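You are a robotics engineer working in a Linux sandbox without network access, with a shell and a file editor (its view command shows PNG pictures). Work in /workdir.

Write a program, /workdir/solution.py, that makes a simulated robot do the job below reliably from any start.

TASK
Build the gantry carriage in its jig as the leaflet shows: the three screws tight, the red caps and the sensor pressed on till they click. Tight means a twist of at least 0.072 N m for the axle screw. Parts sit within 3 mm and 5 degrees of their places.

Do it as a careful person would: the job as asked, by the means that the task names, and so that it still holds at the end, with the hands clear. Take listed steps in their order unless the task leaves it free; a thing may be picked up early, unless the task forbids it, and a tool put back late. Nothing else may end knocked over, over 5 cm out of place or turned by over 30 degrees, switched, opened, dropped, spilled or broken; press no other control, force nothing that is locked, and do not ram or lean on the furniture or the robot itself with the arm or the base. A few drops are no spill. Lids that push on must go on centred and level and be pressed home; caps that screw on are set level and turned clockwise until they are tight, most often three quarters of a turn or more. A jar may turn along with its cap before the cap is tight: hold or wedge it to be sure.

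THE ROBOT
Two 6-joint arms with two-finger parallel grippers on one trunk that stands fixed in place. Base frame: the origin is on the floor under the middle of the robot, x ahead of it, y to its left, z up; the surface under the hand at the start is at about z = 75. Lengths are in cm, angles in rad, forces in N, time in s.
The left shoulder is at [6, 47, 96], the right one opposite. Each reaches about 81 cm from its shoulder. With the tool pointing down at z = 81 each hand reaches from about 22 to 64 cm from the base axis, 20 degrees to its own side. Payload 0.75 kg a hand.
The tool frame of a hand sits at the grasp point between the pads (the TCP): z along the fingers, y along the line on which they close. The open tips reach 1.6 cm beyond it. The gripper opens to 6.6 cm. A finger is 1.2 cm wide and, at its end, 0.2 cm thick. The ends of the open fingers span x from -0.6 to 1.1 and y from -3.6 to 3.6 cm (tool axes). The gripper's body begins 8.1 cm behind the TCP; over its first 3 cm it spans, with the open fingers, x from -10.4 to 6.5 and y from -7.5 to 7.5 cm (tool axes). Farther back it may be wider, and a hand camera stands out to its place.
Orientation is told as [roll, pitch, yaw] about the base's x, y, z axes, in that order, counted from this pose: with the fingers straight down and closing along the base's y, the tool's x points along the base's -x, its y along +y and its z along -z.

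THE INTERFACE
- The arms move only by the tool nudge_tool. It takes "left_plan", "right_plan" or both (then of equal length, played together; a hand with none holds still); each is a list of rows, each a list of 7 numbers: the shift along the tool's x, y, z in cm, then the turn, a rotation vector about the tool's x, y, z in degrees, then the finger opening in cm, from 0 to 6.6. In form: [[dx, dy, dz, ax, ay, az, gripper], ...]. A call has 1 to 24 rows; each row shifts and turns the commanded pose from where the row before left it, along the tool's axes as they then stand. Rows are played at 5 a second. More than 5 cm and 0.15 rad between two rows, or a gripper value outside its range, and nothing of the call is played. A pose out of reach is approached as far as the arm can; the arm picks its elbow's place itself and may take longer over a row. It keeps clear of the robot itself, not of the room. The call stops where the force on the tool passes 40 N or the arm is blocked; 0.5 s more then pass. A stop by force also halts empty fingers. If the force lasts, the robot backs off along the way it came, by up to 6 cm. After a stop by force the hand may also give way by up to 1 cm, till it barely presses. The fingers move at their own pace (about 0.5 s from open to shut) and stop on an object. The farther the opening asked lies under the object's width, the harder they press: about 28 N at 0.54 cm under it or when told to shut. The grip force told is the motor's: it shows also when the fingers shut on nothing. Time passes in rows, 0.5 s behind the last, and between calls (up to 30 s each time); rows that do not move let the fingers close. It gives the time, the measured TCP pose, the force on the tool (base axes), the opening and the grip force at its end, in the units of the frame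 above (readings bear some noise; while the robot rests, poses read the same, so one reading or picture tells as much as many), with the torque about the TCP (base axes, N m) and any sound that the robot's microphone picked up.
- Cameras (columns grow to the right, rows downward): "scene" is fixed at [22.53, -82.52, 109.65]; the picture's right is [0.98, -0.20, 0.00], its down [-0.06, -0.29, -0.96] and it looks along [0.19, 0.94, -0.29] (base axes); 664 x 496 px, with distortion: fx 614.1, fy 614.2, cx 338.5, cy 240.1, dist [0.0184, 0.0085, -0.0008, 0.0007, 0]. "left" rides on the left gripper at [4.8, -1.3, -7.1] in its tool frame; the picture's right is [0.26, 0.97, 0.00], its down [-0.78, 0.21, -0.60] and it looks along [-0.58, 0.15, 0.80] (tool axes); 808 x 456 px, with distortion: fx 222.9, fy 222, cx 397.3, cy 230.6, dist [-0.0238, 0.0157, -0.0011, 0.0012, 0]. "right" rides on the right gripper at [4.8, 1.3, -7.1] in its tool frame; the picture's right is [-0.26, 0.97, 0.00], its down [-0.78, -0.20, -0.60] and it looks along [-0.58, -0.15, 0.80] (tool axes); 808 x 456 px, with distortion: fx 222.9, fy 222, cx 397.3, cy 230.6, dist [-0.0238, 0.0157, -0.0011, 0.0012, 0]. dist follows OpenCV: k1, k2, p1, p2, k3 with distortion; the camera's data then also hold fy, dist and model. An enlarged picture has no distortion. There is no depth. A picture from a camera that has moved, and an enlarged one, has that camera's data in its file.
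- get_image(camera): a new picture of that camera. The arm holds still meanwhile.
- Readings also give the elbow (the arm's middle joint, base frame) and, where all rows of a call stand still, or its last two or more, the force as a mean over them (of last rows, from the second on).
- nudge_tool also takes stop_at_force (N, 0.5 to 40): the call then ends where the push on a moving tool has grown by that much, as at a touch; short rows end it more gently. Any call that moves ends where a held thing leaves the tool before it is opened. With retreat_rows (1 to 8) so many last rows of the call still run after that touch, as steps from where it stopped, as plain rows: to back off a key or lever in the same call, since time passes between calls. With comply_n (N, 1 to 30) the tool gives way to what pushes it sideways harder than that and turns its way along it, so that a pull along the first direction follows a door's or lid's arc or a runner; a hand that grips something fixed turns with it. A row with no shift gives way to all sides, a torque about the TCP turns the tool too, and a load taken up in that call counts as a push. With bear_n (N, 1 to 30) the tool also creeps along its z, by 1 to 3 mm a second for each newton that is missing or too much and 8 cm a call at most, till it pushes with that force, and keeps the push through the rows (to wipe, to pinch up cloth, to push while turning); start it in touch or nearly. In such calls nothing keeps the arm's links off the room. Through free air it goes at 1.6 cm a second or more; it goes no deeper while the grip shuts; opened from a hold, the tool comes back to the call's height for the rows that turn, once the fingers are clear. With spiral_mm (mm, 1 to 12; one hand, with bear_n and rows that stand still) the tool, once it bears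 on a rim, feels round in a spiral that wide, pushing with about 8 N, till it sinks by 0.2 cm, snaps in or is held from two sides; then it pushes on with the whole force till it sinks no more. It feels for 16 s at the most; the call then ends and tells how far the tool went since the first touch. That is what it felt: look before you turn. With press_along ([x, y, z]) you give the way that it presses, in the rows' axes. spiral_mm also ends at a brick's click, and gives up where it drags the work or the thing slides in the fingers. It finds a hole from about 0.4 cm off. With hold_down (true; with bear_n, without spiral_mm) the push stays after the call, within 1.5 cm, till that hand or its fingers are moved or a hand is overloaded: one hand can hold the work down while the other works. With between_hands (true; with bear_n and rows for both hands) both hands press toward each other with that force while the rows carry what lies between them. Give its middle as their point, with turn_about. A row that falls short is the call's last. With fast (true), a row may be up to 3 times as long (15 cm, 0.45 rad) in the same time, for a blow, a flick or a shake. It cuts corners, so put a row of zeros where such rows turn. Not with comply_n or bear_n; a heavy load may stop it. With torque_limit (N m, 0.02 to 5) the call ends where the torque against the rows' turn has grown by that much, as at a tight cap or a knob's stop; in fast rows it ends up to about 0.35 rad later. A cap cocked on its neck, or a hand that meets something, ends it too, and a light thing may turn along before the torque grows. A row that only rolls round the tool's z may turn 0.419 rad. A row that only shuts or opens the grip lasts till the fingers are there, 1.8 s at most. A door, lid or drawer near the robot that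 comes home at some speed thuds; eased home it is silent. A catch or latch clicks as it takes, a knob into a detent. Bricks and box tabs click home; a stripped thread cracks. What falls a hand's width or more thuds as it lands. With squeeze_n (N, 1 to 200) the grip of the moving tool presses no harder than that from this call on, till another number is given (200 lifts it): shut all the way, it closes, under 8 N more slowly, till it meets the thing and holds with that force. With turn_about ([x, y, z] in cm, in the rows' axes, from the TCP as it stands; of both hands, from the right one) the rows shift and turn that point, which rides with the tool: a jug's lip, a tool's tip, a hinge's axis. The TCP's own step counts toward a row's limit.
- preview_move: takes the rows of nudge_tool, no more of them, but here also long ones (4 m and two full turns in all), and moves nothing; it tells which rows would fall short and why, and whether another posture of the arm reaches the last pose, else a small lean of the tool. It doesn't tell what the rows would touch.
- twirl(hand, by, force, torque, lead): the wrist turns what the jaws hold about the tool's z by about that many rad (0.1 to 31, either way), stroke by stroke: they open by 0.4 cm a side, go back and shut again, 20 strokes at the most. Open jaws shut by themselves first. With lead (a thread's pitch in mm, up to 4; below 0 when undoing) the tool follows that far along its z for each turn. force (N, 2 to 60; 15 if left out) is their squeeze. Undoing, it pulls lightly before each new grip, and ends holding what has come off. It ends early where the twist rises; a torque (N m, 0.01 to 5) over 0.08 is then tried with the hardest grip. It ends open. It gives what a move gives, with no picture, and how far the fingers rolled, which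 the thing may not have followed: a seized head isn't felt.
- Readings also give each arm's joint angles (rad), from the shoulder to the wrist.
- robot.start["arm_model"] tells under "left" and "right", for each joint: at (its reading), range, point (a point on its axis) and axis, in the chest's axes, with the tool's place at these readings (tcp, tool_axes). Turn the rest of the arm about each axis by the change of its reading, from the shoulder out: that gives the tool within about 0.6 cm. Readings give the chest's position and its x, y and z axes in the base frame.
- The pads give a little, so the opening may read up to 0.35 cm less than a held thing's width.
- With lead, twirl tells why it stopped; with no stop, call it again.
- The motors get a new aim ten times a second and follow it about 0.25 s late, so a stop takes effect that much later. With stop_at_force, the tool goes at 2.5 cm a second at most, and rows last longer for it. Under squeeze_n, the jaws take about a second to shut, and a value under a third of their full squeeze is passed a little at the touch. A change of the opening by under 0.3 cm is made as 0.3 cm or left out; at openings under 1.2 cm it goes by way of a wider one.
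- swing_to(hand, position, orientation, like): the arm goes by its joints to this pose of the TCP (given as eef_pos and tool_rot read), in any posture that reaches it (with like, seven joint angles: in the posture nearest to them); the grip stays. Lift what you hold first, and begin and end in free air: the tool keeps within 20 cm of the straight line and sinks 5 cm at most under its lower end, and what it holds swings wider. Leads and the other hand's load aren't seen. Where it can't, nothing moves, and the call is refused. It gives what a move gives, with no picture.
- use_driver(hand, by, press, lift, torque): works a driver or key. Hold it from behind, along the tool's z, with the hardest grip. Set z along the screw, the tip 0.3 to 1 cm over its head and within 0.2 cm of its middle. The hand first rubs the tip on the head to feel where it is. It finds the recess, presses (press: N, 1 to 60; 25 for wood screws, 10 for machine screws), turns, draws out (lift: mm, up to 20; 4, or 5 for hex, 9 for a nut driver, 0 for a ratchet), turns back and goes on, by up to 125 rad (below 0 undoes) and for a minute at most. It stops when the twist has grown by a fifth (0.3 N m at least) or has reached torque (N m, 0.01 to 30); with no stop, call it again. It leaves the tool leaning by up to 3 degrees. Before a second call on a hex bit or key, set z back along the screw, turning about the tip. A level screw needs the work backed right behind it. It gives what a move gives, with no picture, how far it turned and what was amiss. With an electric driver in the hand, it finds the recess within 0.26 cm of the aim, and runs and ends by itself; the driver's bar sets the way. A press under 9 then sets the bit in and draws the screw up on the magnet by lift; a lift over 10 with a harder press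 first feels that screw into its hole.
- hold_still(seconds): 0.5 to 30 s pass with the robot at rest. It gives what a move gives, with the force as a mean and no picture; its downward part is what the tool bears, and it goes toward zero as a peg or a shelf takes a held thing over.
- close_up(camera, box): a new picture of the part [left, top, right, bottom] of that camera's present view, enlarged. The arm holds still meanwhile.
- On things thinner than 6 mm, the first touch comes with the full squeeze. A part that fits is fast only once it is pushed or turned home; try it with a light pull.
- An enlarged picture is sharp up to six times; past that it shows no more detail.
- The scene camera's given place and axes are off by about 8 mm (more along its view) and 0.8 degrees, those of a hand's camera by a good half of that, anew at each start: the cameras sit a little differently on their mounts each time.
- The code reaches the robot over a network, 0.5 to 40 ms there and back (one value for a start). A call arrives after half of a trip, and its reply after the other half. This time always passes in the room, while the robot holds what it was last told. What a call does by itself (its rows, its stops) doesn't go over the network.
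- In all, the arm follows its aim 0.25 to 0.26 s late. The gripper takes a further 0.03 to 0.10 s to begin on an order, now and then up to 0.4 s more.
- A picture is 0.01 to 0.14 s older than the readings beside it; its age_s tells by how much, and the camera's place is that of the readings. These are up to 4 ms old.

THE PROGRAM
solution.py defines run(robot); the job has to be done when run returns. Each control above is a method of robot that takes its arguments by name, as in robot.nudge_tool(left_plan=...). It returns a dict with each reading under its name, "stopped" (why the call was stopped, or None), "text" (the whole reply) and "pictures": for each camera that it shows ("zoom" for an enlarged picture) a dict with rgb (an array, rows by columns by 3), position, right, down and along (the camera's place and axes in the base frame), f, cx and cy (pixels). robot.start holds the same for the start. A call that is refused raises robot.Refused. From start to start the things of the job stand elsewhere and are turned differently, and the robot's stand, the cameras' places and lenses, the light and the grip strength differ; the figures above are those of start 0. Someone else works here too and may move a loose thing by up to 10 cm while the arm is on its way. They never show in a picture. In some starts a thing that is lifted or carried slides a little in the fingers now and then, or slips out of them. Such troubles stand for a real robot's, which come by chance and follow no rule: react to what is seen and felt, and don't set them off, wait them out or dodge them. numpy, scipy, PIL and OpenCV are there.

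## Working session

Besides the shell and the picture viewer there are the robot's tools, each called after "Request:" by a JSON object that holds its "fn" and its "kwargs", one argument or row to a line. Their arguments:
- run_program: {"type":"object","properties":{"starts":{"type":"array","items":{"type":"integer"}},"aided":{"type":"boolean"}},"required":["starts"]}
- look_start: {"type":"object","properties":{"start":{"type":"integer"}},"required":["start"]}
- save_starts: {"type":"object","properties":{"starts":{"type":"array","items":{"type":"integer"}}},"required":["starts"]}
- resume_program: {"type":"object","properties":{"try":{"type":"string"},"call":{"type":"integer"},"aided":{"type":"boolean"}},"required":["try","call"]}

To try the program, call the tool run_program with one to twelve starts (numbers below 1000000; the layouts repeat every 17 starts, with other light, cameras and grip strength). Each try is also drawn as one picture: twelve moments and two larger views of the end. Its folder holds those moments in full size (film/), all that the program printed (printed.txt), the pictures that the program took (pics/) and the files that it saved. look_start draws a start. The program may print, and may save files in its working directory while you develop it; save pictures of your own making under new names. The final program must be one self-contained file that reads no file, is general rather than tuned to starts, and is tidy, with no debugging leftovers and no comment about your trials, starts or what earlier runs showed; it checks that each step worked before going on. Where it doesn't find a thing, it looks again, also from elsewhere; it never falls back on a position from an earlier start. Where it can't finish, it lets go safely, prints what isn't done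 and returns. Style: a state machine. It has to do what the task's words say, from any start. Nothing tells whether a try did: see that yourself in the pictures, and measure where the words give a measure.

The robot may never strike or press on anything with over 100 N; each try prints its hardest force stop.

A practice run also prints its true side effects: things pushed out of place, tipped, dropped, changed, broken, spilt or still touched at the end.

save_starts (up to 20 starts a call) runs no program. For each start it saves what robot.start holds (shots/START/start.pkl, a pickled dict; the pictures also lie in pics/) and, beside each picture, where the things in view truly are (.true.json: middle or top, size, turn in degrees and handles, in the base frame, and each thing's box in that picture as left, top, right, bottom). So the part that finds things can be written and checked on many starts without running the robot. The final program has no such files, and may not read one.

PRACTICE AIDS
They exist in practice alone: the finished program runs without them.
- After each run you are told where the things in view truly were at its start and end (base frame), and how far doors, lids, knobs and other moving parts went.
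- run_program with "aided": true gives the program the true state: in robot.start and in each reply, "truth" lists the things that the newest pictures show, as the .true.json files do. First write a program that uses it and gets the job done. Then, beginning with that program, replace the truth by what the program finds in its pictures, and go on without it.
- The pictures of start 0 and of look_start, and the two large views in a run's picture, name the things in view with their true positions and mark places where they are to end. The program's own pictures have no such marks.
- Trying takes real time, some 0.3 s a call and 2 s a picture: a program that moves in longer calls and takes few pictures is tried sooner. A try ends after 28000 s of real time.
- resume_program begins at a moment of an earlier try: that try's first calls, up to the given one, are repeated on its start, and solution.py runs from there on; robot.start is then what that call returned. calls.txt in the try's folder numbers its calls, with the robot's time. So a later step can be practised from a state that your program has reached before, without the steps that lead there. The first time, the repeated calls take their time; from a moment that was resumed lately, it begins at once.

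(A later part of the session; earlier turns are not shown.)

```bash
cd /workdir; cat dev/src/25_kinds.py dev/src/70_plan.py
```

```text
# ------------------------------------------------------------------------------------------ parts

@dataclass
class Grasp:
    """A pose of the tool in a part's frame, the part's width there and what speaks against it.

    A rough grasp does not hold the part in a known way, and serves only to carry it elsewhere.
    """
    pose: np.ndarray
    width: float
    cost: float
    rough: bool = False

    def holds(self, opening):
        return (0.3 if self.rough else self.width - 0.45) < opening < self.width + 0.2


def pinches(centre, width, reach, pitches, yaws=(0,), offsets=(0,)):
    """Grasps whose fingertips go so far beyond a point of the part, from several directions (degrees)."""
    return [Grasp(shift(centre) @ pointing(deg(yaw), deg(pitch)) @ shift([offset, 0, reach] - TIP), width, abs(offset))
            for yaw, pitch, offset in itertools.product(yaws, pitches, offsets)]


@dataclass(eq=False)
class Kind:
    """A sort of part. Its frame lies in the middle of its underside, as it sits in the carriage."""
    name: str
    shape: Shape
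    colour: str
    folds: int  # how often it looks the same in a turn about its axis
    grasps: list
    tips: tuple = (0,)  # the ways it is found lying, in degrees about its y axis
    rests: tuple = (0,)  # the ways it may be set down; from nearly upright it rights itself
    close_shape: Shape = None  # what shows of it from close by, off the mat
    clicks: bool = False
    least_score: float = 0.62  # how well a picture must match for it to count as found

    def __post_init__(self):
        self.close_shape = self.close_shape or self.shape
        self.symmetries = turn(2, np.arange(self.folds) * 2 * np.pi / self.folds)
        self.middle = self.shape.points[:, 2].max() / 2 * UP
        self.radius = norm(self.shape.points - self.middle, axis=1).max()

    def lying(self, place, yaw, tip):
        """Its pose with the middle over a place on the bench."""
        pose = turn(1, deg(tip)) @ shift(-self.middle)
        return shift(place - apply(pose, self.shape.points)[:, 2].min() * UP) @ turn(2, yaw) @ pose

    def settled(self, pose, level):
        """How it comes to lie on the bench from about this pose."""
        tip = min(self.tips, key=lambda tip: abs(deg(tip) - angle_between(pose[:3, 2], UP)))
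        yaw = heading(pose[:3, 2]) if tip else heading(pose[:3, 1]) - np.pi / 2
        return self.lying(np.r_[apply(pose, self.middle)[:2], level], yaw, tip)

    def guesses(self, place, yaw):
        """The ways it may lie at a place, of which the first has this yaw."""
        turns = {SCREW: 12, SENSOR: 20}.get(self) or {ROUND: 1, 6: 3}.get(self.folds, 8)
        yaws = yaw + np.arange(turns) * 2 * np.pi / turns / (6 if self.folds == 6 else 1)
        return [self.lying(place, yaw, tip) for yaw in yaws for tip in self.tips]


ROUND = 24
LEANS = range(-45, 46, 5)
ROUND_SPACER = Kind('round spacer', ROUND_SPACER_SHAPE, 'grey', ROUND, pinches((0, 0, 0.62), 1.6, 0.27, LEANS),
                    close_shape=tube(ROUND_SPACER_SHAPE, 0.52))
HEX_SPACER = Kind('hexagon spacer', HEX_SPACER_SHAPE, 'yellow', 6, pinches((0, 0, 0.62), 1.7, 0.27, LEANS),
                  close_shape=tube(HEX_SPACER_SHAPE, 0.52, 6))
WHEEL = Kind('guide wheel', WHEEL_SHAPE, 'grey', ROUND, pinches((0, 0, 0.6), 3.9, 0.32, LEANS),
             close_shape=tube(WHEEL_SHAPE, 0.52, outlines=BEARING))
PLATE = Kind('tool plate', PLATE_SHAPE, 'grey', 1, pinches((0.2, 0, 1.65), 3.6, 0.6, LEANS, (0, 180))
             + pinches((0.2, 0, 1.65), 2.4, 0.6, LEANS, (90, 270)))
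SCREW = Kind('axle screw', SCREW_SHAPE, 'grey', ROUND,
             pinches((0, 0, 1.34), 0.9, 0.22, range(-110, 111, 5), offsets=(-0.16, 0, 0.16)), (78, 115), (78,))
IDLER = Kind('belt idler', IDLER_SHAPE, 'blue', ROUND, pinches((0, 0, 0.9), 2.4, 0.4, LEANS),
             close_shape=tube(IDLER_SHAPE, 0.42))
CAP = Kind('idler cap', CAP_SHAPE, 'red', ROUND, pinches((0, 0, 0.7), 1.4, 0.3, LEANS), clicks=True)
SENSOR = Kind('home sensor', SENSOR_SHAPE, 'black', 2, pinches((0, 0, 1.2), 2.8, 0.35, range(-120, 121, 10))
              + [Grasp(shift([0, y, 1.1]) @ turn(1, deg(side)) @ grasp.pose, 2.2, 0.5) for y in (-0.85, 0.85)
                 for side in (-90, 90) for grasp in pinches((0, 0, 0), 2.2, 0.3, LEANS, (90, 270))], (90, 0), (90, 0, 20),
              clicks=True, least_score=0.45)
KINDS = (ROUND_SPACER, HEX_SPACER, WHEEL, PLATE, SCREW, IDLER, CAP, SENSOR)


@dataclass(eq=False)
class Part:
    kind: Kind
    pose: np.ndarray
    fitted: bool = False
    credit: float = 1.0  # how sure it is that there is such a part
    failed_grasps: list = field(default_factory=list)  # tool poses

    @property
    def middle(self):
        return apply(self.pose, self.kind.middle)


# --------------------------------------------------------------------------------------- planning

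GAP = 0.9  # how much wider than a part the fingers open
HOVER = 3.0
BRUSH = 0.45  # how much room may be lacking where there is no other way
RELAY_COST = 6.0
DRAG_COST = 10.0
AWKWARD = 9.0  # the cost from which on a part is hard to pick


class Purpose(Enum):
    FIT = auto()
    RELAY = auto()
    DRAG = auto()


@dataclass
class Move:
    """One carrying of a part: by which hand and grasp, from which pose to which."""
    hand: Hand
    part: Part
    grasp: Grasp
    source: np.ndarray
    target: np.ndarray
    purpose: Purpose
    cost: float


def grasp_costs(hand, relief, kind, pose, rise=HOVER, precise=False, tight=False):
    """What speaks against holding a part at this pose, for each of its symmetries and grasps."""
    tools = pose @ kind.symmetries[:, None] @ np.array([grasp.pose for grasp in kind.grasps])
    costs = np.full(tools.shape[:2], np.inf)
    widths = np.array([grasp.width for grasp in kind.grasps])
    for width in np.unique(widths):
        rolls = tools[..., 2, 1] * (1 if width > 0 else 0.3)  # shut fingers need not be level
        chosen = (widths == width) & (abs(rolls) < 0.52) & (tools[..., 2, 2] < -0.57)
        tool = tools[chosen]
        postures = hand.arm.solve(tool)
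        cost = np.maximum(hand.arm.strain(postures), hand.arm.strain(hand.arm.solve(lifted(tool, rise))))
        cost += 0.4 * (angle_between(tool[:, :3, 2], -UP) / deg(30)) ** 2 + 30 * rolls[chosen] ** 2
        cost += np.clip(norm((origin(tool) - hand.arm.shoulder)[:, :2], axis=1) / 15 - 3.3, 0, None) ** 2
        sight = apply(tool, TIP) - origin(tool @ hand.nominal_mount)
        cost += (0.8 if precise else 0.2) * (angle_between(sight, -UP) / deg(30)) ** 2
        reached = np.isfinite(cost)
        if reached.any():
            room = relief.room(hand, postures[reached], gripper_cloud(hand, width + GAP, tight))
            cost[reached] += np.where(room < -BRUSH * tight, np.inf, 3 * np.clip(1 - room / 1.1, 0, 1) ** 2 - 25 * room * (room < 0))
        costs[chosen] = np.where(reached, cost, np.inf)
    return costs + [grasp.cost for grasp in kind.grasps]


def pressing_grasp(hands, relief, kind, seat):
    """The hand, the opening and the tool's pose in the part's frame with which to press a part into its seat."""
    opening = {CAP: 0.0, SENSOR: 1.7}.get(kind, 1.25)
    grasps = [grasp for lean in LEANS
              for grasp in pinches(2 * kind.middle, opening - GAP, 0, [lean], offsets=[-0.35 * np.sign(lean)])]
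    costs = np.array([grasp_costs(hand, relief, replace(kind, grasps=grasps), lifted(seat, 0.2)) for hand in hands])
    costs += np.abs(LEANS) / 8
    if not np.isfinite(costs.min()):
        raise Trouble(f'no hand has room to press the {kind.name}')
    h, symmetry, g = np.unravel_index(costs.argmin(), costs.shape)
    return hands[h], opening, kind.symmetries[symmetry] @ grasps[g].pose


def free_places(relief, kind, count=10):
    """Places on the bench, well apart, where there is room to set a part down."""
    places = lattice((26, 50), (-36, 36), (relief.level + 0.2,) * 2)[::2]
    merit = np.minimum(relief.distance(places) - kind.radius, 5) - 0.02 * abs(places[:, 1])
    merit[relief.distance(places) < kind.radius + 1.5] = -np.inf
    for _ in range(count):
        if np.isfinite(merit.max()):
            place = places[merit.argmax()]
            merit[norm(places - place, axis=1) < 7] = -np.inf
            yield place - 0.2 * UP


def picking_costs(hands, relief, part, kind, tight=False):
    """What speaks against picking a part with each hand, symmetry and grasp of a kind. Failed attitudes count too."""
    costs = np.array([grasp_costs(hand, relief, kind, part.pose, tight=tight) for hand in hands])
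    tools = part.pose @ kind.symmetries[:, None] @ np.array([grasp.pose for grasp in kind.grasps])
    return costs + sum(2.5 * np.exp(-3 * ((tools - failed)[..., :3, :3] ** 2).sum((2, 3))) for failed in part.failed_grasps)


def plan_move(hands, relief, part, seat, lead_in, relays):
    """The first move of the cheapest way to bring a part to its seat, if allowed by way of other places."""
    kind = part.kind

    def costs_at(pose, rise=HOVER, precise=False):
        return np.array([grasp_costs(hand, relief, kind, pose, rise, precise) for hand in hands])

    poses, costs, rest = [seat], [costs_at(seat, lead_in + 1.5, True)], np.zeros(1)
    if relays:
        for place, tip in itertools.product(free_places(relief, kind), kind.rests):
            for yaw in np.arange(0, 360, 30) if tip else np.arange(0, 360 / kind.folds, 20):
                poses.append(kind.lying(place, deg(yaw), tip))
                costs.append(costs_at(poses[-1]))
        rest = np.r_[0, np.full(len(poses) - 1, np.inf)]
    least = np.array(costs).min(2)
    for _ in range(2 * relays):
        onward = (least + rest[:, None, None]).min(0)
        rest[1:] = RELAY_COST + (least[1:] + onward).min((1, 2))
    picking = picking_costs(hands, relief, part, kind)
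    totals = picking.min(1) + least + rest[:, None, None]
    node, h, g = np.unravel_index(totals.argmin(), totals.shape)
    return Move(hands[h], part, kind.grasps[g], part.pose @ kind.symmetries[picking[h, :, g].argmin()],
                poses[node] @ kind.symmetries[costs[node][h, :, g].argmin()], Purpose.RELAY if node else Purpose.FIT, totals.min())


def rough_grasps(part):
    """Grasps across a part from all sides, with the fingertips just off the mat. Those that meet it squarely are best."""
    if part.kind is PLATE:
        return PLATE.grasps
    points, grasps = apply(part.pose, part.kind.shape.points), []
    offsets = 0.32 * np.array(list(itertools.product((-1, 0, 1), (-1, 0, 1), (0,))))
    for angle in deg(np.arange(0, 360, 15)):
        side = turn(2, heading(part.pose[:3, 1]) + angle)
        low, high = np.percentile(apply(invert(side), points), (0, 100), axis=0)
        width = np.ceil(5 * (high - low)[1] - 0.1) / 5
        tips = fingers(width + GAP, 0.02).points - TIP
        askew = 3 * np.sin(2 * angle) ** 2 + np.sin(angle) ** 2 if len(part.kind.tips) > 1 else 0
        for pitch, roll in itertools.product(deg(np.arange(-54, 55, 3)), (-1, 0, 1)):
            attitude = pointing(0, pitch, roll * min(0.4 / width, 0.2))
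            place = np.r_[(low + high)[:2] / 2 + (0.25 * np.sin(pitch), 0), low[2] + 0.1 - (tips @ attitude[2, :3]).min()]
            poses = invert(part.pose) @ side @ shift(place + offsets) @ attitude @ shift(-TIP)
            grasps += [Grasp(pose, width, askew + 4 * norm(offset), rough=True) for pose, offset in zip(poses, offsets)]
    return grasps


def plan_clearing(hands, relief, part):
    """The cheapest move that takes a part from an awkward place to one where it is easy to pick."""
    kind = replace(part.kind, folds=1, grasps=rough_grasps(part))
    picking = picking_costs(hands, relief, part, kind, tight=True)[:, 0]
    best = picking.min(0).argsort()[:20]
    kind.grasps, picking = [kind.grasps[g] for g in best], picking[:, best]
    moves = [Move(hands[0], part, kind.grasps[0], part.pose, part.pose, Purpose.RELAY, np.inf)]
    for place, yaw in itertools.product(free_places(relief, part.kind), deg(np.arange(0, 360, 30))):
        target = shift(place * (1, 1, 0)) @ turn(2, yaw) @ shift(part.middle * (-1, -1, 0)) @ part.pose
        totals = picking + [grasp_costs(hand, relief, kind, target, tight=True)[0] for hand in hands]
        if totals.min() < min(move.cost for move in moves):
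            h, g = np.unravel_index(totals.argmin(), totals.shape)
            onward = min(grasp_costs(hand, relief, part.kind, target).min() for hand in hands)
            moves.append(Move(hands[h], part, kind.grasps[g], part.pose, target, Purpose.RELAY, totals.min() + onward))
    return min(moves, key=lambda move: move.cost)


def dragging_grasps(hand, part, direction):
    """Ways to set the shut fingertips on the mat behind a part, or on top of a wheel."""
    points = apply(part.pose, part.kind.shape.points)
    if part.kind is WHEEL:
        contact = np.r_[(part.middle + 0.75 * direction)[:2], points[:, 2].max()]
    else:
        contact = np.r_[(part.middle + (((points - part.middle) @ direction).min() - 0.8) * direction)[:2], points[:, 2].min()]
    swings, leans, spins = deg(np.mgrid[-48:49:4, 0:55:3, 0:360:8]).reshape(3, -1)
    attitudes = pointing(heading(contact - hand.arm.shoulder) + swings, leans) @ turn(2, spins)
    lowest = apply(attitudes, fingers(0, 0.02).points - TIP)[..., 2].min(1)
    tools = shift(contact + np.outer(0.1 - lowest, UP)) @ attitudes @ shift(-TIP)
    edgewise = (attitudes[:, :3, 0] @ direction) ** 2 * (part.kind is not WHEEL)
    return [Grasp(pose, -GAP, 2 * cost, rough=True) for pose, cost in zip(invert(part.pose) @ tools, edgewise)]


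def plan_dragging(hands, relief, part):
    """The cheapest way to drag a part that cannot be gripped where it lies towards a place where it can."""
    moves = [Move(hands[0], part, None, part.pose, part.pose, Purpose.DRAG, np.inf)]
    upright, foot = part.kind if len(part.kind.tips) == 1 else CAP, np.r_[part.middle[:2], relief.level]
    for hand, direction in itertools.product(hands, circle(1, 0, corners=16)):
        kind = replace(part.kind, folds=1, grasps=dragging_grasps(hand, part, direction))
        costs = picking_costs([hand], relief, part, kind, tight=True)[0, 0]
        best = costs.argsort()[:200]
        kind.grasps, costs = [kind.grasps[g] for g in best], costs[best]
        for length in range(1, 7):
            target, place = shift(length * direction) @ part.pose, foot + length * direction
            costs = np.maximum(costs, grasp_costs(hand, relief, kind, target, tight=True)[0])
            if relief.distance(place + 0.2 * UP) < part.kind.radius or not np.isfinite(costs.min()):
                break
            onward = min(grasp_costs(other, relief, upright, shift(place), tight=True).min() for other in hands)
            moves.append(Move(hand, part, kind.grasps[costs.argmin()], part.pose, target, Purpose.DRAG,
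                              DRAG_COST + costs.min() + min(onward, 30 - length) + (length - 4.5) ** 2 / 3))
    return min(moves, key=lambda move: move.cost)


def plan_freeing(hands, relief, part):
    """Carries a part from an awkward place if that can be done, else drags it."""
    move = plan_clearing(hands, relief, part)
    return move if move.cost < 2 * DRAG_COST else min(move, plan_dragging(hands, relief, part), key=lambda move: move.cost)
```

```bash
cd /workdir; cat dev/lg; cat dev/st.py; python3 dev/st.py 053; grep -n "bearing twist" runs/053_start*/log.txt | cut -c1-220
```

```text
#!/bin/bash
# lg RUN [from-pattern] : the log without servo steps
sed -n "/${2:-.}/,\$p" /workdir/runs/$1/log.txt | grep -v "^      ${3:-step}" | awk '/^      pic/{p=$2;next} /^(      way|APPROACH|PICK|NEXT_STEP|INSPECT)/{next} {sub(/^ +/," ");gsub(/ +/," ");print $0 (p?" " p:"");p=""}' | cut -c1-150
# per-run digest: attempts per part, recoveries
import sys,re,glob
for d in sorted(glob.glob(f'/workdir/runs/{sys.argv[1]}_*')):
    out=''; step=''
    for l in open(d+'/log.txt'):
        m=re.match(r'(PLAN|TAKE_STANCE) call \d+ t (\S+) w \d+ (.*)',l)
        if m and m[3]!=step:
            step=m[3]; w=step.split(); out+=' '+(w[0][:2].upper() if w[0] in('starting','tightening') else [x for x in w if x in('spacer','wheel','plate','screw','idler','cap','sensor')][-1][:2])
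        if m:=re.match(r'\s+attempts (\d+)',l): out+=m[1]
        if 'move' in l and 'RELAY' in l: out+='R' if 'rough' in l else 'r'
        if l.startswith('DRAG'): out+='D'
        if l.startswith('RECOVER'): out+='!'
        if l.startswith('SEARCH'): out+='?'
        if l.startswith('PRESS'): out+='p'
        if l.startswith('SHIFT'): out+='s'
        if 'pinch gap' in l: out+='.'
        if 'bearing twist' in l: out+='b'
    print(d.split('start')[1],'L%d'%(int(d.split('start')[1])%17),re.sub(r'([.b])\1{2,}',lambda m:m[1]+'x%d'%len(m[0]),out))
137 L1  sp1 sp1 sp1 wh1 wh1 wh?1 sp1p sp5 sp1 pl sc1 ST.x12!. scr1 ST. scr1 ST. TI.x7bb TI.x7bb TI.x8bb id1 id1 ser1 ca2p ca1
138 L2 R sp1 sp!1 sp1 wh1 wh1 wh1 sp1 sp1 sp1 pl sc1 ST.. scr1 ST. scr1 ST. TI.x9bb TI.x8bb TI.x12!.x6bb id1 id1 serr1 ca1 ca1
139 L3 R!!?DDR sp1 sp1 sp1 wh1 wh1 wh???DD1 sp1 sp3 sp1 pl sc1 ST. sc1 ST.. scr1 ST.. TI.x6bb TI.x8bx5 TI.x8bx4 id1 id1 serr1 ca1 ca1p
140 L4 R?RR sp1 sp1 sp1 wh1 wh1 wh1 sp1 sp1 sp1 pl sc!rr1 ST. scr?1 ST.. sc1 ST. TI.x7bb TI.x8bx6!.bb TI.x7bb id1 id2 serr1 ca3 caR!R1
142 L6 R!R?R sp1 sp1 sp1 wh1 wh1 wh1 sp1 sp?5 sp1 pl scr!1 ST.x3 sc1 ST. scr1 ST. TI.x7bb TI.x7bb TI.x3b.x7bx6!.x4b.!.x5b!.x4bx3.x3!.x6bx6!.x14!.x4bx6!..!
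143 L7  sp1 sp1 sp1 wh1 wh1 wh2 sp1 sp2 sp1 pl sc1 ST. scrr1 ST. scrR1 ST. TI.x22bx6!.x3bb TI.x7bb TI.x10bx3 id1 id1 ser1 ca1 ca1
144 L8 R sp1 sp1 sp2 wh2 wh1 wh1 sp1 sp1 sp1 pls sc1 ST.. sc1 ST. scr1 ST. TI.x7bb TI.x8bb TI.x7bb id2 id1 ser1 ca2 ca1
145 L9 RRRR?R?RRRR sp1 sp1 sp1 wh1 wh1 wh1 sp1 sp1 sp1 pl sc1 ST. scr1 ST. sc?R!1 ST. TI.x7b..b.b.b.b.b.b.x3b.b.x3bb.x3b..b
146 L10 RR?RR?RR sp1 sp1 sp2 wh2 wh1 wh2 sp1 sp1 sp1 pl sc2 ST.. scr2 ST.. scRRRrrRR?R?R?R?RR?
149 L13  sp1 sp1 sp1 wh2 wh1 wh1 sp1 sp1 sp1 pl sc!rr1 ST.!. scr1 ST. sc?1 ST. TI.x8bb TI.x7bb TI.x6bx3 id1 id1 ser1 ca1 ca1
150 L14 ?R sp2 sp1 sp1 wh1 wh1 wh!1 sp1 sp1 sp3 pl sc!r1 ST. sc1 ST. scR1 ST. TI.x7bx6!.bb TI.x7bb..bb.b.x3bx6!.bx5.bx3.x3b.bx5.x3bx5.b.x3bx6!.x5b
152 L16 DR!R?R!RR?R!DDDR sp1 sp1 sp1 wh1 wh1 wh?1 sp1 sp1 sp1 pl scr2 ST. scrr1 ST.. scDDDD?rRRR?D?!?R?
runs/053_start137/log.txt:990:    bearing twist 0.090 drag 0.067 [ 0.47 -0.13  1.71] [0.37 0.02 1.51] 0.51 [-0.2  2.   1.7]
runs/053_start137/log.txt:996:    bearing twist 0.090 drag 0.067 [0.09 0.01 1.71] [-0.59 -0.25  1.41] 0.49 [-3.4 -2.7  0. ]
runs/053_start137/log.txt:1054:    bearing twist 0.090 drag 0.066 [ 0.55 -1.02  1.4 ] [ 0.61 -1.64  1.41] 0.54 [-3.2 -4.4  1.7]
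runs/053_start137/log.txt:1062:    bearing twist 0.090 drag 0.068 [ 0.09 -0.06  1.39] [0.47 0.43 1.17] 0.54 [-4.3 -5.5  0.4]
runs/053_start137/log.txt:1158:    bearing twist 0.090 drag 0.077 [-0.87 -0.2   1.4 ] [ 0.07 -1.02  0.66] 0.46 [-7.5  9.1 -0.7]
runs/053_start137/log.txt:1169:    bearing twist 0.090 drag 0.077 [-1.6   0.04  1.07] [-0.64 -0.75  0.85] 0.46 [-8.   9.3 -1.2]
runs/053_start138/log.txt:847:    bearing twist 0.099 drag 0.078 [ 1.47 -1.23  2.41] [ 1.12 -2.84  2.31] 0.62 [ 0.3 -1.2 31.3]
runs/053_start138/log.txt:858:    bearing twist 0.090 drag 0.073 [ 0.27 -0.72  2.21] [ 0.16 -0.99  1.92] 0.62 [ 0.9 -0.6  2.3]
runs/053_start138/log.txt:952:    bearing twist 0.090 drag 0.055 [-0.63  0.79  1.83] [-0.16  0.63  1.63] 0.5 [-0.1  0.   1.2]
runs/053_start138/log.txt:961:    bearing twist 0.090 drag 0.055 [0.16 1.24 1.84] [-0.8   0.01  1.44] 0.5 [-1.5 -0.2  2. ]
runs/053_start138/log.txt:1178:    bearing twist 0.090 drag 0.077 [ 0.85 -1.16  1.4 ] [ 1.08 -1.64  1.09] 0.56 [-2.1  1.9  0.9]
runs/053_start138/log.txt:1189:    bearing twist 0.090 drag 0.078 [0.84 0.19 1.42] [ 2.42 -0.11  1.1 ] 0.56 [-1.9  2.3 -0.4]
runs/053_start139/log.txt:1120:    bearing twist 0.098 drag 0.059 [-1.41 -2.3   1.41] [-2.99 -1.28  1.63] 0.56 [ 0.1 -0.2 30.7]
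runs/053_start139/log.txt:1130:    bearing twist 0.137 drag 0.056 [-2.4  -1.93  1.54] [-3.11 -1.27  1.34] 0.54 [-3.4  2.7 28. ]
runs/053_start139/log.txt:1224:    bearing twist 0.091 drag 0.051 [-0.42 -1.29  1.4 ] [-0.44 -0.09  1.67] 0.59 [ 2.6 -5.1 31.5]
runs/053_start139/log.txt:1235:    bearing twist 0.053 drag 0.059 [ 0.33 -1.08  1.35] [ 0.64 -1.69  1.75] 0.5 [-2.7  2.3 30.6]
runs/053_start139/log.txt:1245:    bearing twist 0.176 drag 0.060 [-1.27 -2.85  1.7 ] [-2.83 -1.45  2.62] 0.5 [ 0.4 -0.6 30.3]
runs/053_start139/log.txt:1255:    bearing twist 0.101 drag 0.061 [-2.81 -3.27  3.53] [-2.18 -3.53  3.6 ] 0.5 [-1.7  1.5 29.1]
runs/053_start139/log.txt:1265:    bearing twist 0.095 drag 0.063 [-2.21 -1.64  1.52] [-2.28  0.15  1.21] 0.56 [-8.   7.3 27.7]
runs/053_start139/log.txt:1346:    bearing twist 0.056 drag 0.069 [-0.26 -2.47  1.64] [-1.22 -1.98  1.82] 0.5 [ 3.9 -3.4 27.6]
runs/053_start139/log.txt:1356:    bearing twist 0.096 drag 0.073 [ 0.06 -0.59  1.54] [-0.77 -0.81  1.51] 0.5 [ 2.1 -2.7 29.1]
runs/053_start139/log.txt:1365:    bearing twist 0.052 drag 0.075 [ 1.06 -1.39  1.72] [ 2.32 -1.46  1.98] 0.44 [ 4.6 -5.5 32.3]
runs/053_start139/log.txt:1375:    bearing twist 0.083 drag 0.077 [-1.79 -1.67  1.76] [-2.12 -0.96  1.66] 0.48 [-0.5 -0.6 29.2]
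runs/053_start140/log.txt:968:    bearing twist 0.090 drag 0.087 [ 0.46 -0.34  1.52] [ 0.65 -0.27  1.21] 0.48 [ 1.  -0.6  0. ]
runs/053_start140/log.txt:979:    bearing twist 0.090 drag 0.087 [ 0.17 -0.29  1.44] [ 0.38 -0.24  1.22] 0.48 [ 0.2 -0.3  0.5]
runs/053_start140/log.txt:1070:    bearing twist 0.090 drag 0.079 [-0.34  0.52 -2.38] [ 0.22  0.21 -2.89] 0.6 [-6.7  7.1 -0.5]
runs/053_start140/log.txt:1081:    bearing twist 0.090 drag 0.079 [-0.52  0.07 -2.14] [-0.03 -0.32 -2.54] 0.59 [-7.2  7.7 -0.2]
runs/053_start140/log.txt:1087:    bearing twist 0.090 drag 0.079 [-0.79  0.18 -2.38] [-0.36 -0.45 -2.88] 0.6 [-9.1 11.1 -0.2]
runs/053_start140/log.txt:1094:    bearing twist 0.090 drag 0.079 [-0.85  0.38 -2.26] [-0.43  0.12 -2.67] 0.6 [-6.2  6.2  0.4]
runs/053_start140/log.txt:1105:    bearing twist 0.090 drag 0.079 [-0.7   0.49 -2.24] [-0.17  0.31 -2.66] 0.6 [-6.4  6.6 -0.4]
runs/053_start140/log.txt:1112:    bearing twist 0.090 drag 0.079 [-0.    0.32 -2.32] [ 0.58  0.09 -2.74] 0.59 [-5.2  5.9  0.4]
runs/053_start140/log.txt:1147:    bearing twist 0.090 drag 0.073 [-0.06 -0.36  0.92] [ 0.37 -0.62  0.82] 0.49 [-10.   10.3  -0.2]
runs/053_start140/log.txt:1153:    bearing twist 0.090 drag 0.073 [ 0.07 -0.29  1.02] [ 0.57 -0.58  0.71] 0.49 [-7.1  8.   0.9]
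runs/053_start140/log.txt:1216:    bearing twist 0.090 drag 0.071 [-0.33 -0.19  1.76] [-0.06 -0.1   1.35] 0.49 [ 1.4 -1.6  1.9]
runs/053_start140/log.txt:1227:    bearing twist 0.090 drag 0.071 [ 0.55 -0.41  1.75] [ 0.97 -0.4   1.42] 0.49 [ 1.5 -2.2  1.6]
runs/053_start142/log.txt:999:    bearing twist 0.157 drag 0.083 [-0.27  0.63  2.04] [-0.76 -0.31  1.91] 0.58 [-1.  -1.3 28.9]
runs/053_start142/log.txt:1010:    bearing twist 0.090 drag 0.085 [0.46 0.76 1.71] [0.62 0.62 1.3 ] 0.52 [0.4 1.5 0.9]
runs/053_start142/log.txt:1085:    bearing twist 0.090 drag 0.083 [0.31 1.18 1.94] [1.65 0.98 1.64] 0.52 [-5.3 -4.1  0.9]
runs/053_start142/log.txt:1093:    bearing twist 0.090 drag 0.088 [0.04 0.96 1.89] [0.55 1.07 1.49] 0.52 [-5.8 -4.5  1.5]
runs/053_start142/log.txt:1136:    bearing twist -0.045 drag 0.083 [-0.37  0.8  -0.24] [-0.13  1.    0.12] 0.58 [-7.7  7.1 27.1]
runs/053_start142/log.txt:1215:    bearing twist 0.052 drag 0.083 [-2.59 -1.1   2.2 ] [-2.85  0.55  1.48] 0.61 [-9.7  7.3 26.2]
runs/053_start142/log.txt:1225:    bearing twist -0.041 drag 0.079 [-0.3   0.13  2.85] [1.02 1.57 2.43] 0.49 [ 1.8 -4.1 31.6]
runs/053_start142/log.txt:1229:    bearing twist -0.072 drag 0.078 [ 0.97 -0.14  2.56] [ 1.63 -1.11  3.2 ] 0.61 [-6.3  6.1 27.6]
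runs/053_start142/log.txt:1239:    bearing twist 0.010 drag 0.074 [-0.18  0.57  2.3 ] [0.43 0.09 2.8 ] 0.58 [-0.4 -2.9 30. ]
runs/053_start142/log.txt:1243:    bearing twist 0.068 drag 0.073 [-0.07  1.07  2.38] [0.92 0.15 3.06] 0.58 [-4.3  2.1 30.4]
runs/053_start142/log.txt:1249:    bearing twist -0.066 drag 0.072 [0.66 0.11 2.91] [ 1.52 -1.01  3.2 ] 0.61 [-5.2  5.3 26.4]
runs/053_start142/log.txt:1311:    bearing twist 0.003 drag 0.075 [0.11 0.42 1.74] [1.52 0.11 2.41] 0.55 [-8.8  7.8 28.8]
runs/053_start142/log.txt:1384:    bearing twist -0.005 drag 0.073 [-0.38  0.41  2.25] [1.5  1.03 2.35] 0.58 [-7.   5.3 28.9]
runs/053_start142/log.txt:1451:    bearing twist 0.024 drag 0.062 [-2.24 -0.68  1.81] [-1.8   2.18  1.51] 0.61 [-0.5 -0.7 27.2]
runs/053_start142/log.txt:1461:    bearing twist -0.002 drag 0.065 [ 0.53 -0.98  2.63] [0.66 0.62 2.35] 0.49 [-0.4 -1.4 26.7]
runs/053_start142/log.txt:1471:    bearing twist -0.043 drag 0.069 [0.31 0.36 2.5 ] [0.22 1.65 2.01] 0.61 [ 2.7 -6.4 26.9]
runs/053_start142/log.txt:1573:    bearing twist 0.004 drag 0.071 [-0.18  0.33  1.84] [ 1.65 -0.54  2.36] 0.58 [-9.3  9.1 24.6]
runs/053_start142/log.txt:1583:    bearing twist -0.094 drag 0.073 [-0.42 -0.03  1.94] [2.83 0.19 3.  ] 0.55 [-2.7  0.8 26.7]
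runs/053_start142/log.txt:1593:    bearing twist 0.026 drag 0.072 [0.14 0.03 2.29] [ 1.29 -0.49  2.64] 0.64 [-3.9  3.4 27.6]
runs/053_start142/log.txt:1596:    bearing twist -0.017 drag 0.073 [-0.19  0.02  2.06] [ 0.96 -0.39  2.78] 0.64 [ 0.7 -2.1 31.2]
runs/053_start142/log.txt:1603:    bearing twist -0.067 drag 0.078 [ 2.04 -0.1   2.51] [ 3.1  -0.13  3.06] 0.55 [-10.5  10.3  24.8]
runs/053_start142/log.txt:1613:    bearing twist -0.046 drag 0.076 [0.69 0.19 2.22] [ 1.44 -0.7   2.93] 0.64 [ 2.2 -4.1 29.1]
runs/053_start142/log.txt:1842:    bearing twist 0.047 drag 0.041 [-1.7  -2.55  1.33] [-1.28  0.25  1.25] 0.61 [-10.6   9.2  25.2]
runs/053_start142/log.txt:1848:    bearing twist 0.042 drag 0.045 [ 0.3  -0.21  1.87] [ 1.87 -0.74  2.33] 0.55 [ 2.8 -4.7 30.5]
runs/053_start142/log.txt:1858:    bearing twist 0.024 drag 0.053 [-0.32 -0.35  2.11] [ 2.04 -0.36  1.9 ] 0.14 [-0.6  0.2 29.6]
runs/053_start142/log.txt:1868:    bearing twist 0.054 drag 0.055 [0.81 0.15 1.92] [-0.36 -0.18  1.57] 0.58 [-9.7  8.  25.7]
runs/053_start142/log.txt:1878:    bearing twist -0.045 drag 0.057 [0.06 0.3  2.12] [2.47 0.67 2.53] 0.55 [-11.4  10.6  25.3]
runs/053_start142/log.txt:1888:    bearing twist 0.047 drag 0.057 [ 0.66 -0.14  2.02] [ 1.72 -0.51  2.35] 0.55 [-4.1  3.  27.4]
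runs/053_start143/log.txt:947:    bearing twist 0.070 drag 0.079 [ 0.69 -0.41  1.78] [-0.39 -1.98  2.09] 0.61 [ 1.1  0.3 31.2]
runs/053_start143/log.txt:957:    bearing twist 0.081 drag 0.081 [-1.4   0.21  1.71] [-2.52  1.34  1.78] 0.61 [ 4.5 -8.6 27.6]
runs/053_start143/log.txt:967:    bearing twist 0.075 drag 0.083 [-0.17 -0.12  1.71] [-0.98 -0.91  1.74] 0.61 [-5.7  7.8 26.7]
runs/053_start143/log.txt:977:    bearing twist 0.074 drag 0.083 [1.65 0.14 1.88] [ 0.87 -1.43  1.77] 0.56 [-2.5  4.1 33.4]
runs/053_start143/log.txt:987:    bearing twist 0.108 drag 0.084 [0.23 0.14 1.9 ] [-0.36 -0.95  1.9 ] 0.58 [-4.6  3.9 28.7]
runs/053_start143/log.txt:997:    bearing twist 0.068 drag 0.084 [0.29 0.5  1.8 ] [ 0.23 -1.21  1.6 ] 0.62 [ 0.7 -1.2 30.8]
runs/053_start143/log.txt:1056:    bearing twist 0.152 drag 0.084 [0.04 0.2  1.73] [0.01 0.94 1.64] 0.43 [ 2.3 -6.2 30.8]
runs/053_start143/log.txt:1066:    bearing twist 0.148 drag 0.094 [-0.31 -0.02  1.5 ] [-0.84  0.82  1.71] 0.43 [-4.5  5.  28.8]
runs/053_start143/log.txt:1139:    bearing twist 0.090 drag 0.074 [-0.25  0.22  2.34] [ 0.15 -0.01  1.84] 0.62 [-3.  -2.9  2.7]
runs/053_start143/log.txt:1150:    bearing twist 0.090 drag 0.077 [-0.59 -0.5   2.2 ] [-0.18 -0.46  1.71] 0.61 [-3.7 -2.6  0.8]
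runs/053_start143/log.txt:1259:    bearing twist 0.100 drag 0.092 [ 0.05 -0.41  2.35] [-0.72 -0.25  2.14] 0.62 [ 1.  -1.7 30.7]
runs/053_start143/log.txt:1269:    bearing twist 0.030 drag 0.095 [-1.18  0.52  2.31] [-0.61  1.99  2.22] 0.22 [ 4.9 -6.5 34.6]
runs/053_start143/log.txt:1279:    bearing twist 0.100 drag 0.093 [-1.3   0.78  2.05] [-1.73  1.35  2.26] 0.54 [ 3.  -6.  31.3]
runs/053_start144/log.txt:829:    bearing twist 0.090 drag 0.080 [-0.77 -0.64  2.46] [-0.75 -0.3   1.65] 0.48 [0.4 0.3 1.1]
runs/053_start144/log.txt:840:    bearing twist 0.090 drag 0.080 [0.07 0.34 2.3 ] [0.32 0.23 1.72] 0.48 [-1.4 -1.1  0.5]
runs/053_start144/log.txt:911:    bearing twist 0.090 drag 0.072 [ 0.38 -0.21  2.44] [ 0.98 -0.28  1.5 ] 0.5 [-5.4 -3.8  1.5]
runs/053_start144/log.txt:915:    bearing twist 0.090 drag 0.072 [0.38 0.37 2.3 ] [1.43 0.26 1.66] 0.5 [-4.2 -3.4  1.4]
runs/053_start144/log.txt:981:    bearing twist 0.130 drag 0.082 [-1.25 -1.31  0.05] [-1.03 -1.39  0.56] 0.6 [ 5.6  5.4 32.5]
runs/053_start144/log.txt:986:    bearing twist 0.223 drag 0.080 [ 0.58 -0.3   0.91] [ 0.38 -1.12  0.94] 0.6 [ 6.4  6.1 33.3]
runs/053_start145/log.txt:1105:    bearing twist -0.038 drag 0.101 [1.08 1.62 1.26] [1.   0.76 1.23] 0.52 [ 0.4 -1.9 28.6]
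runs/053_start145/log.txt:1126:    bearing twist -0.002 drag 0.099 [-0.41  0.65  1.5 ] [-0.52  0.2   1.27] 0.52 [-0.6 -2.5 30.6]
runs/053_start145/log.txt:1142:    bearing twist -0.012 drag 0.092 [0.17 1.27 1.15] [0.8  0.96 1.24] 0.48 [-0.7 -3.5 33.1]
runs/053_start145/log.txt:1154:    bearing twist 0.007 drag 0.088 [0.72 1.44 1.53] [0.47 0.1  1.23] 0.52 [ 0.  -1.5 27.4]
runs/053_start145/log.txt:1167:    bearing twist -0.077 drag 0.092 [0.6  1.24 1.29] [0.34 0.33 1.19] 0.52 [-1.5 -3.4 27.5]
runs/053_start145/log.txt:1179:    bearing twist 0.032 drag 0.092 [0.44 1.38 1.32] [0.09 0.14 1.41] 0.59 [-0.3 -1.9 28.5]
runs/053_start145/log.txt:1193:    bearing twist 0.016 drag 0.089 [0.84 0.36 1.13] [ 0.07 -0.57  1.31] 0.48 [ 1.2 -1.6 26.5]
runs/053_start145/log.txt:1229:    bearing twist -0.025 drag 0.084 [-0.04  0.68  1.42] [-0.81 -0.36  1.41] 0.59 [ 2.7  0.5 30.7]
runs/053_start145/log.txt:1242:    bearing twist -0.037 drag 0.084 [1.1  0.72 1.36] [ 0.66 -0.09  1.16] 0.48 [-5.1 -5.5 28.7]
runs/053_start145/log.txt:1272:    bearing twist 0.044 drag 0.081 [0.79 1.04 1.23] [ 0.08 -0.03  1.31] 0.52 [ 0.  -1.9 28.5]
runs/053_start145/log.txt:1277:    bearing twist 0.017 drag 0.081 [0.63 0.99 1.36] [0.17 0.15 1.24] 0.48 [ 0.2 -2.2 28.8]
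runs/053_start145/log.txt:1310:    bearing twist 0.009 drag 0.083 [0.49 1.85 1.39] [-0.08  0.59  1.26] 0.55 [-3.6 -4.2 27.3]
runs/053_start145/log.txt:1333:    bearing twist 0.028 drag 0.086 [0.4  1.3  1.41] [-0.34 -0.05  1.59] 0.59 [-2.7 -4.9 28. ]
runs/053_start149/log.txt:900:    bearing twist 0.090 drag 0.072 [0.51 0.62 1.69] [0.74 0.69 1.28] 0.57 [-1.3 -1.6  0.6]
runs/053_start149/log.txt:904:    bearing twist 0.090 drag 0.072 [0.75 0.44 1.91] [0.85 0.62 1.47] 0.6 [0.  0.1 1.3]
runs/053_start149/log.txt:980:    bearing twist 0.090 drag 0.074 [0.87 1.9  1.85] [1.22 1.92 1.36] 0.6 [-0.4  0.4  1.7]
runs/053_start149/log.txt:987:    bearing twist 0.090 drag 0.074 [-0.02  0.84  1.93] [0.11 1.02 1.42] 0.6 [ 0.1 -0.4  1.2]
runs/053_start149/log.txt:1045:    bearing twist 0.168 drag 0.052 [0.21 0.31 1.08] [ 0.72 -0.27  0.88] 0.5 [ -9.1 -11.4  30.3]
runs/053_start149/log.txt:1055:    bearing twist 0.048 drag 0.056 [-0.52  0.16  0.98] [-0.31 -0.51  1.47] 0.5 [-2.1 -3.8 32. ]
runs/053_start149/log.txt:1065:    bearing twist 0.156 drag 0.061 [0.37 0.8  1.61] [ 0.39 -0.07  1.75] 0.53 [ 3.1  3.9 33. ]
runs/053_start150/log.txt:955:    bearing twist 0.080 drag 0.050 [-0.42 -0.1   1.8 ] [-0.11 -0.64  1.77] 0.56 [-2.6  3.6 31.9]
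runs/053_start150/log.txt:965:    bearing twist 0.078 drag 0.046 [ 0.76 -1.2   1.77] [ 0.12 -1.06  1.86] 0.56 [ 3.1 -5.6 32.7]
runs/053_start150/log.txt:974:    bearing twist 0.064 drag 0.047 [ 1.19 -1.42  1.75] [ 0.77 -1.94  1.94] 0.52 [-5.1  9.1 31. ]
runs/053_start150/log.txt:984:    bearing twist 0.051 drag 0.049 [ 0.89 -1.17  1.81] [ 0.46 -1.74  1.9 ] 0.52 [-2.3  3.7 32.8]
runs/053_start150/log.txt:990:    bearing twist 0.094 drag 0.046 [ 1.01 -1.07  1.95] [ 0.81 -0.4   1.93] 0.46 [-3.   4.5 31.7]
runs/053_start150/log.txt:997:    bearing twist 0.057 drag 0.052 [ 0.6  -1.    1.71] [-0.1  -0.76  1.84] 0.56 [ 0.4 -1.4 32.7]
runs/053_start150/log.txt:1028:    bearing twist 0.110 drag 0.097 [ 1.49 -1.37  2.24] [ 1.21 -1.41  2.34] 0.46 [ 2.3 -4.4 35.4]
runs/053_start150/log.txt:1038:    bearing twist 0.119 drag 0.077 [ 0.96 -1.29  2.15] [ 0.17 -1.65  2.24] 0.56 [ 0.4 -0.3 33.8]
runs/053_start150/log.txt:1100:    bearing twist -0.011 drag 0.083 [-0.76 -0.38  1.4 ] [-0.56 -2.88  1.6 ] 0.6 [ -9.2 -11.6  28.9]
runs/053_start150/log.txt:1110:    bearing twist 0.026 drag 0.085 [-1.26 -0.57  1.46] [-1.4  -0.97  1.58] 0.64 [-11.2 -14.4  30.8]
runs/053_start150/log.txt:1139:    bearing twist -0.052 drag 0.084 [-0.96 -0.19  1.45] [-3.53  0.04  1.7 ] 0.56 [ 1.8  0.4 33.5]
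runs/053_start150/log.txt:1148:    bearing twist -0.029 drag 0.083 [-0.41  0.74  1.32] [-0.57 -1.    1.42] 0.48 [ -7.8 -11.1  31.1]
runs/053_start150/log.txt:1166:    bearing twist 0.021 drag 0.082 [-0.68 -0.2   1.56] [-1.32 -1.54  1.5 ] 0.52 [-0.2 -0.9 33.9]
runs/053_start150/log.txt:1209:    bearing twist 0.054 drag 0.080 [-0.92 -0.52  1.56] [-1.51 -1.4   1.47] 0.56 [ 5.2  3.9 32.6]
runs/053_start150/log.txt:1219:    bearing twist 0.060 drag 0.082 [-0.33  0.15  1.66] [-0.7  -0.77  1.57] 0.54 [-5.4 -9.6 32.9]
runs/053_start150/log.txt:1229:    bearing twist 0.083 drag 0.081 [-1.14 -0.04  1.36] [-0.43 -0.28  1.58] 0.5 [-1.  -2.6 34.4]
runs/053_start150/log.txt:1235:    bearing twist 0.091 drag 0.079 [-0.69 -0.28  1.43] [-1.15 -1.52  1.64] 0.54 [-7.2 -9.  31.8]
runs/053_start150/log.txt:1242:    bearing twist 0.037 drag 0.080 [-0.26  0.25  1.43] [-0.46 -0.89  1.55] 0.56 [ -8.5 -12.   30.3]
runs/053_start150/log.txt:1250:    bearing twist 0.030 drag 0.079 [-0.78 -0.34  1.45] [ 0.07 -0.72  1.54] 0.48 [-6.1 -7.1 31.4]
runs/053_start150/log.txt:1292:    bearing twist 0.038 drag 0.066 [-0.06 -0.45  1.8 ] [-0.79 -0.74  1.8 ] 0.48 [ 6.3  7.2 34.8]
runs/053_start150/log.txt:1299:    bearing twist 0.069 drag 0.069 [-0.57  0.4   1.78] [-0.93 -0.01  1.89] 0.48 [ -7.9 -10.1  28.6]
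runs/053_start150/log.txt:1304:    bearing twist 0.034 drag 0.069 [0.3  0.55 1.75] [-1.26 -0.74  1.66] 0.48 [ 7.3  8.5 32.5]
runs/053_start150/log.txt:1314:    bearing twist 0.054 drag 0.072 [0.33 0.09 1.82] [-0.63 -0.53  1.89] 0.48 [ 1.2 -0.5 31.1]
runs/053_start150/log.txt:1321:    bearing twist 0.028 drag 0.069 [0.06 0.73 1.66] [0.79 0.55 1.65] 0.48 [-4.4 -7.  29.3]
runs/053_start150/log.txt:1343:    bearing twist 0.073 drag 0.065 [-0.06  0.15  1.84] [-0.89 -1.    1.76] 0.48 [ 3.9  3.4 32.3]
runs/053_start150/log.txt:1353:    bearing twist 0.049 drag 0.066 [-0.65 -0.12  1.84] [-1.06 -0.42  1.84] 0.52 [-2.4 -2.7 30.9]
runs/053_start150/log.txt:1363:    bearing twist -0.022 drag 0.068 [0.28 0.35 1.89] [-0.67 -0.55  1.8 ] 0.48 [-2.2 -3.5 32.2]
runs/053_start150/log.txt:1400:    bearing twist -0.003 drag 0.069 [-0.46  0.8   1.78] [-0.49  0.62  1.69] 0.48 [-1.9 -3.8 32.3]
runs/053_start150/log.txt:1417:    bearing twist 0.055 drag 0.069 [0.28 0.11 1.72] [-0.49 -0.36  1.81] 0.48 [-2.1 -4.4 32.5]
runs/053_start150/log.txt:1422:    bearing twist 0.071 drag 0.070 [-0.29 -0.27  1.8 ] [-0.16 -0.71  1.81] 0.48 [-3.1 -4.8 30.4]
runs/053_start150/log.txt:1430:    bearing twist 0.058 drag 0.068 [-0.28  0.1   1.59] [ 0.01 -0.01  1.69] 0.48 [ 1.6  1.2 32.6]
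runs/053_start150/log.txt:1440:    bearing twist 0.045 drag 0.069 [-0.08  0.31  1.77] [-0.67 -0.66  1.87] 0.48 [-2.7 -2.2 31.9]
runs/053_start150/log.txt:1449:    bearing twist 0.021 drag 0.070 [-0.87 -0.68  1.7 ] [-0.28 -0.31  1.79] 0.48 [ -7.1 -10.1  29.3]
runs/053_start150/log.txt:1478:    bearing twist 0.058 drag 0.071 [-0.67 -0.05  1.66] [-2.16  1.58  1.77] 0.58 [ 2.4  0.5 32.6]
runs/053_start150/log.txt:1481:    bearing twist 0.104 drag 0.070 [-0.89 -0.27  1.57] [-2.57  1.29  1.78] 0.56 [ 1.1 -0.4 32.7]
runs/053_start150/log.txt:1490:    bearing twist 0.044 drag 0.071 [-0.22 -0.01  1.77] [ 0.28 -0.45  1.85] 0.64 [-7.6 -9.3 28.5]
runs/053_start150/log.txt:1494:    bearing twist -0.018 drag 0.071 [-0.09  0.46  1.85] [ 1.2  -1.79  1.73] 0.6 [-6.2 -8.7 29.5]
runs/053_start150/log.txt:1497:    bearing twist 0.032 drag 0.071 [-0.35 -0.01  1.67] [-0.   -0.66  2.07] 0.62 [ 3.9  2.3 34. ]
runs/053_start150/log.txt:1510:    bearing twist 0.007 drag 0.071 [-0.65 -0.09  1.65] [-1.23 -0.71  1.86] 0.48 [-3.  -5.5 29.2]
runs/053_start150/log.txt:1535:    bearing twist 0.089 drag 0.071 [-0.    0.53  1.57] [0.19 0.25 1.97] 0.6 [ 4.1  2.4 33.5]
runs/053_start150/log.txt:1539:    bearing twist 0.072 drag 0.073 [-0.22 -0.7   1.84] [-0.26 -0.89  1.55] 0.56 [-1.1 -2.9 32.3]
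runs/053_start150/log.txt:1542:    bearing twist 0.066 drag 0.073 [0.85 0.44 1.53] [ 1.26 -0.06  1.92] 0.6 [ 4.7  5.3 33.3]
runs/053_start150/log.txt:1547:    bearing twist 0.025 drag 0.074 [-0.19  0.05  1.48] [0.6  0.05 1.87] 0.6 [-6.5 -8.5 29.7]
runs/053_start150/log.txt:1557:    bearing twist 0.076 drag 0.075 [-0.51 -0.11  1.46] [-0.42  0.36  1.75] 0.6 [-3.5 -7.2 31.9]
runs/053_start150/log.txt:1562:    bearing twist 0.065 drag 0.075 [-0.34 -0.12  1.74] [0.1  0.48 1.82] 0.6 [ -6.1 -10.   30.4]
runs/053_start150/log.txt:1643:    bearing twist -0.014 drag 0.094 [-0.52 -0.44  1.44] [-0.76 -0.31  1.38] 0.48 [ -7.9 -10.9  28.4]
```

View /workdir/start0/pics/000_scene.png

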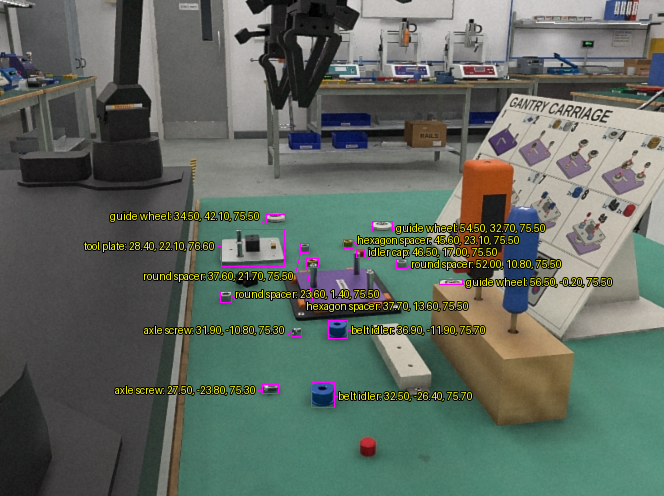

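```bash
cd /workdir; ls runs | tr '\n' ' '; ls shots | tr '\n' ' '; ls v | tr '\n' ' '; cat shots/1/pics/*scene*.true.json | head -c 5000; ls runs/053_start150 runs/053_start150/film
```

```text
002_start0 003_start0 004_start0 005_start0 006_start0 007_start0 008_start0 009_start0 010_start0 010_start20 011_start20 012_start20 013_start20 014_start0 014_start20 014_start23 014_start33 015_start18 015_start19 015_start21 015_start22 016_start0 017_start0 018_start0 019_start0 020_start0 021_start0 022_start0 023_start0 024_start0 025_start0 026_start0 027_start1 027_start2 027_start3 028_start0 029_start0 030_start0 031_start0 032_start0 033_start0 034_start0 035_start0 036_start0 037_start0 038_start0 039_start0 040_start0 041_start0 042_start0 043_start0 044_start0 044_start1 044_start2 044_start3 044_start4 044_start5 044_start6 044_start7 044_start8 045_start10 045_start11 045_start12 045_start13 045_start14 045_start15 045_start16 045_start9 046_start0 047_start0 048_start0 049_start105 049_start11 049_start110 049_start111 049_start112 049_start115 049_start116 049_start117 050_start119 050_start120 050_start121 050_start122 050_start123 050_start124 050_start125 050_start126 050_start131 050_start132 050_start134 050_start135 051_start17 051_start29 051_start32 052_start0 053_start137 053_start138 053_start139 053_start140 053_start142 053_start143 053_start144 053_start145 053_start146 053_start149 053_start150 053_start152 0 1 10 11 12 13 14 15 16 2 3 4 5 6 7 8 9 a.png b.png c.png d.png j.png leaf.png leaf2.png sc0.png sc1.png sc2.png td0.png td1.png {"time_s": 0.0, "things": [{"name": "round spacer", "centre": [56.6, -11.3, 75.5], "size": [1.6, 1.6, 1.0], "yaw": -157.0, "tilt": 0, "foot_top_z": [75.0, 76.0]}, {"name": "round spacer", "centre": [48.6, 5.7, 75.5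], "size": [1.6, 1.6, 1.0], "yaw": -23.0, "tilt": 0, "foot_top_z": [75.0, 76.0], "box": [427, 248, 437, 258]}, {"name": "hexagon spacer", "centre": [26.3, 7.6, 75.5], "size": [2.0, 1.7, 1.0], "yaw": -156.0, "tilt": 0, "foot_top_z": [75.0, 76.0], "box": [287, 260, 299, 271]}, {"name": "round spacer", "centre": [44.8, 8.4, 75.5], "size": [1.6, 1.6, 1.0], "yaw": -116.0, "tilt": 0, "foot_top_z": [75.0, 76.0], "box": [398, 244, 408, 253]}, {"name": "round spacer", "centre": [57.2, 21.8, 75.5], "size": [1.6, 1.6, 1.0], "yaw": 110.0, "tilt": 0, "foot_top_z": [75.0, 76.0], "box": [432, 206, 442, 215]}, {"name": "hexagon spacer", "centre": [23.3, 32.0, 75.5], "size": [2.0, 1.7, 1.0], "yaw": 80.0, "tilt": 0, "foot_top_z": [75.0, 76.0], "box": [241, 204, 251, 213]}, {"name": "guide wheel", "centre": [43.5, 17.9, 75.5], "size": [3.9, 3.9, 1.1], "yaw": 2.0, "tilt": 0, "foot_top_z": [75.0, 76.1], "box": [364, 220, 386, 234]}, {"name": "guide wheel", "centre": [47.1, 33.9, 75.5], "size": [3.9, 3.9, 1.1], "yaw": 137.0, "tilt": 0, "foot_top_z": [75.0, 76.1], "box": [354, 187, 374, 198]}, {"name": "guide wheel", "centre": [46.7, 26.5, 75.5], "size": [3.9, 3.9, 1.1], "yaw": 69.0, "tilt": 0, "foot_top_z": [75.0, 76.1], "box": [365, 201, 385, 213]}, {"name": "tool plate", "centre": [28.1, 19.3, 76.6], "size": [12.4, 10.4, 3.1], "yaw": 100.0, "tilt": 0, "foot_top_z": [75.0, 78.1], "box": [247, 209, 330, 256]}, {"name": "belt idler", "centre": [50.4, -6.6, 75.7], "size": [2.4, 2.4, 1.4], "yaw": 178.0, "tilt": 0, "foot_top_z": [75.0, 76.4], "box": [470, 279, 489, 295]}, {"name": "belt idler", "centre": [36.7, -23.1, 75.7], "size": [2.4, 2.4, 1.4], "yaw": 5.0, "tilt": 0, "foot_top_z": [75.0, 76.4], "box": [433, 360, 455, 382]}, {"name": "axle screw", "centre": [24.9, -8.2, 75.3], "size": [0.9, 0.9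, 1.6], "yaw": 51.0, "tilt": 78, "foot_top_z": [74.6, 76.1], "box": [304, 318, 317, 324]}, {"name": "axle screw", "centre": [35.2, -27.6, 75.3], "size": [0.9, 0.9, 1.6], "yaw": -51.0, "tilt": 78, "foot_top_z": [74.6, 76.1], "box": [442, 396, 457, 405]}, {"name": "axle screw", "centre": [22.2, -25.2, 75.3], "size": [0.9, 0.9, 1.6], "yaw": -165.0, "tilt": 78, "foot_top_z": [74.6, 76.1], "box": [321, 400, 334, 415]}, {"name": "idler cap", "centre": [32.5, -31.6, 75.5], "size": [1.4, 1.4, 1.1], "yaw": -165.0, "tilt": 0, "foot_top_z": [75.0, 76.1], "box": [436, 420, 451, 437]}]}runs/053_start150:
calls.txt
data.pkl
film
film.png
fr.pkl
img
log.txt
marks.pkl
pics
printed.txt
solution.py
wall.pkl

runs/053_start150/film:
00_0s.png
01_48s.png
02_118s.png
03_182s.png
04_359s.png
05_549s.png
06_758s.png
07_937s.png
08_1282s.png
09_1579s.png
10_2047s.png
11_2230s.png
```

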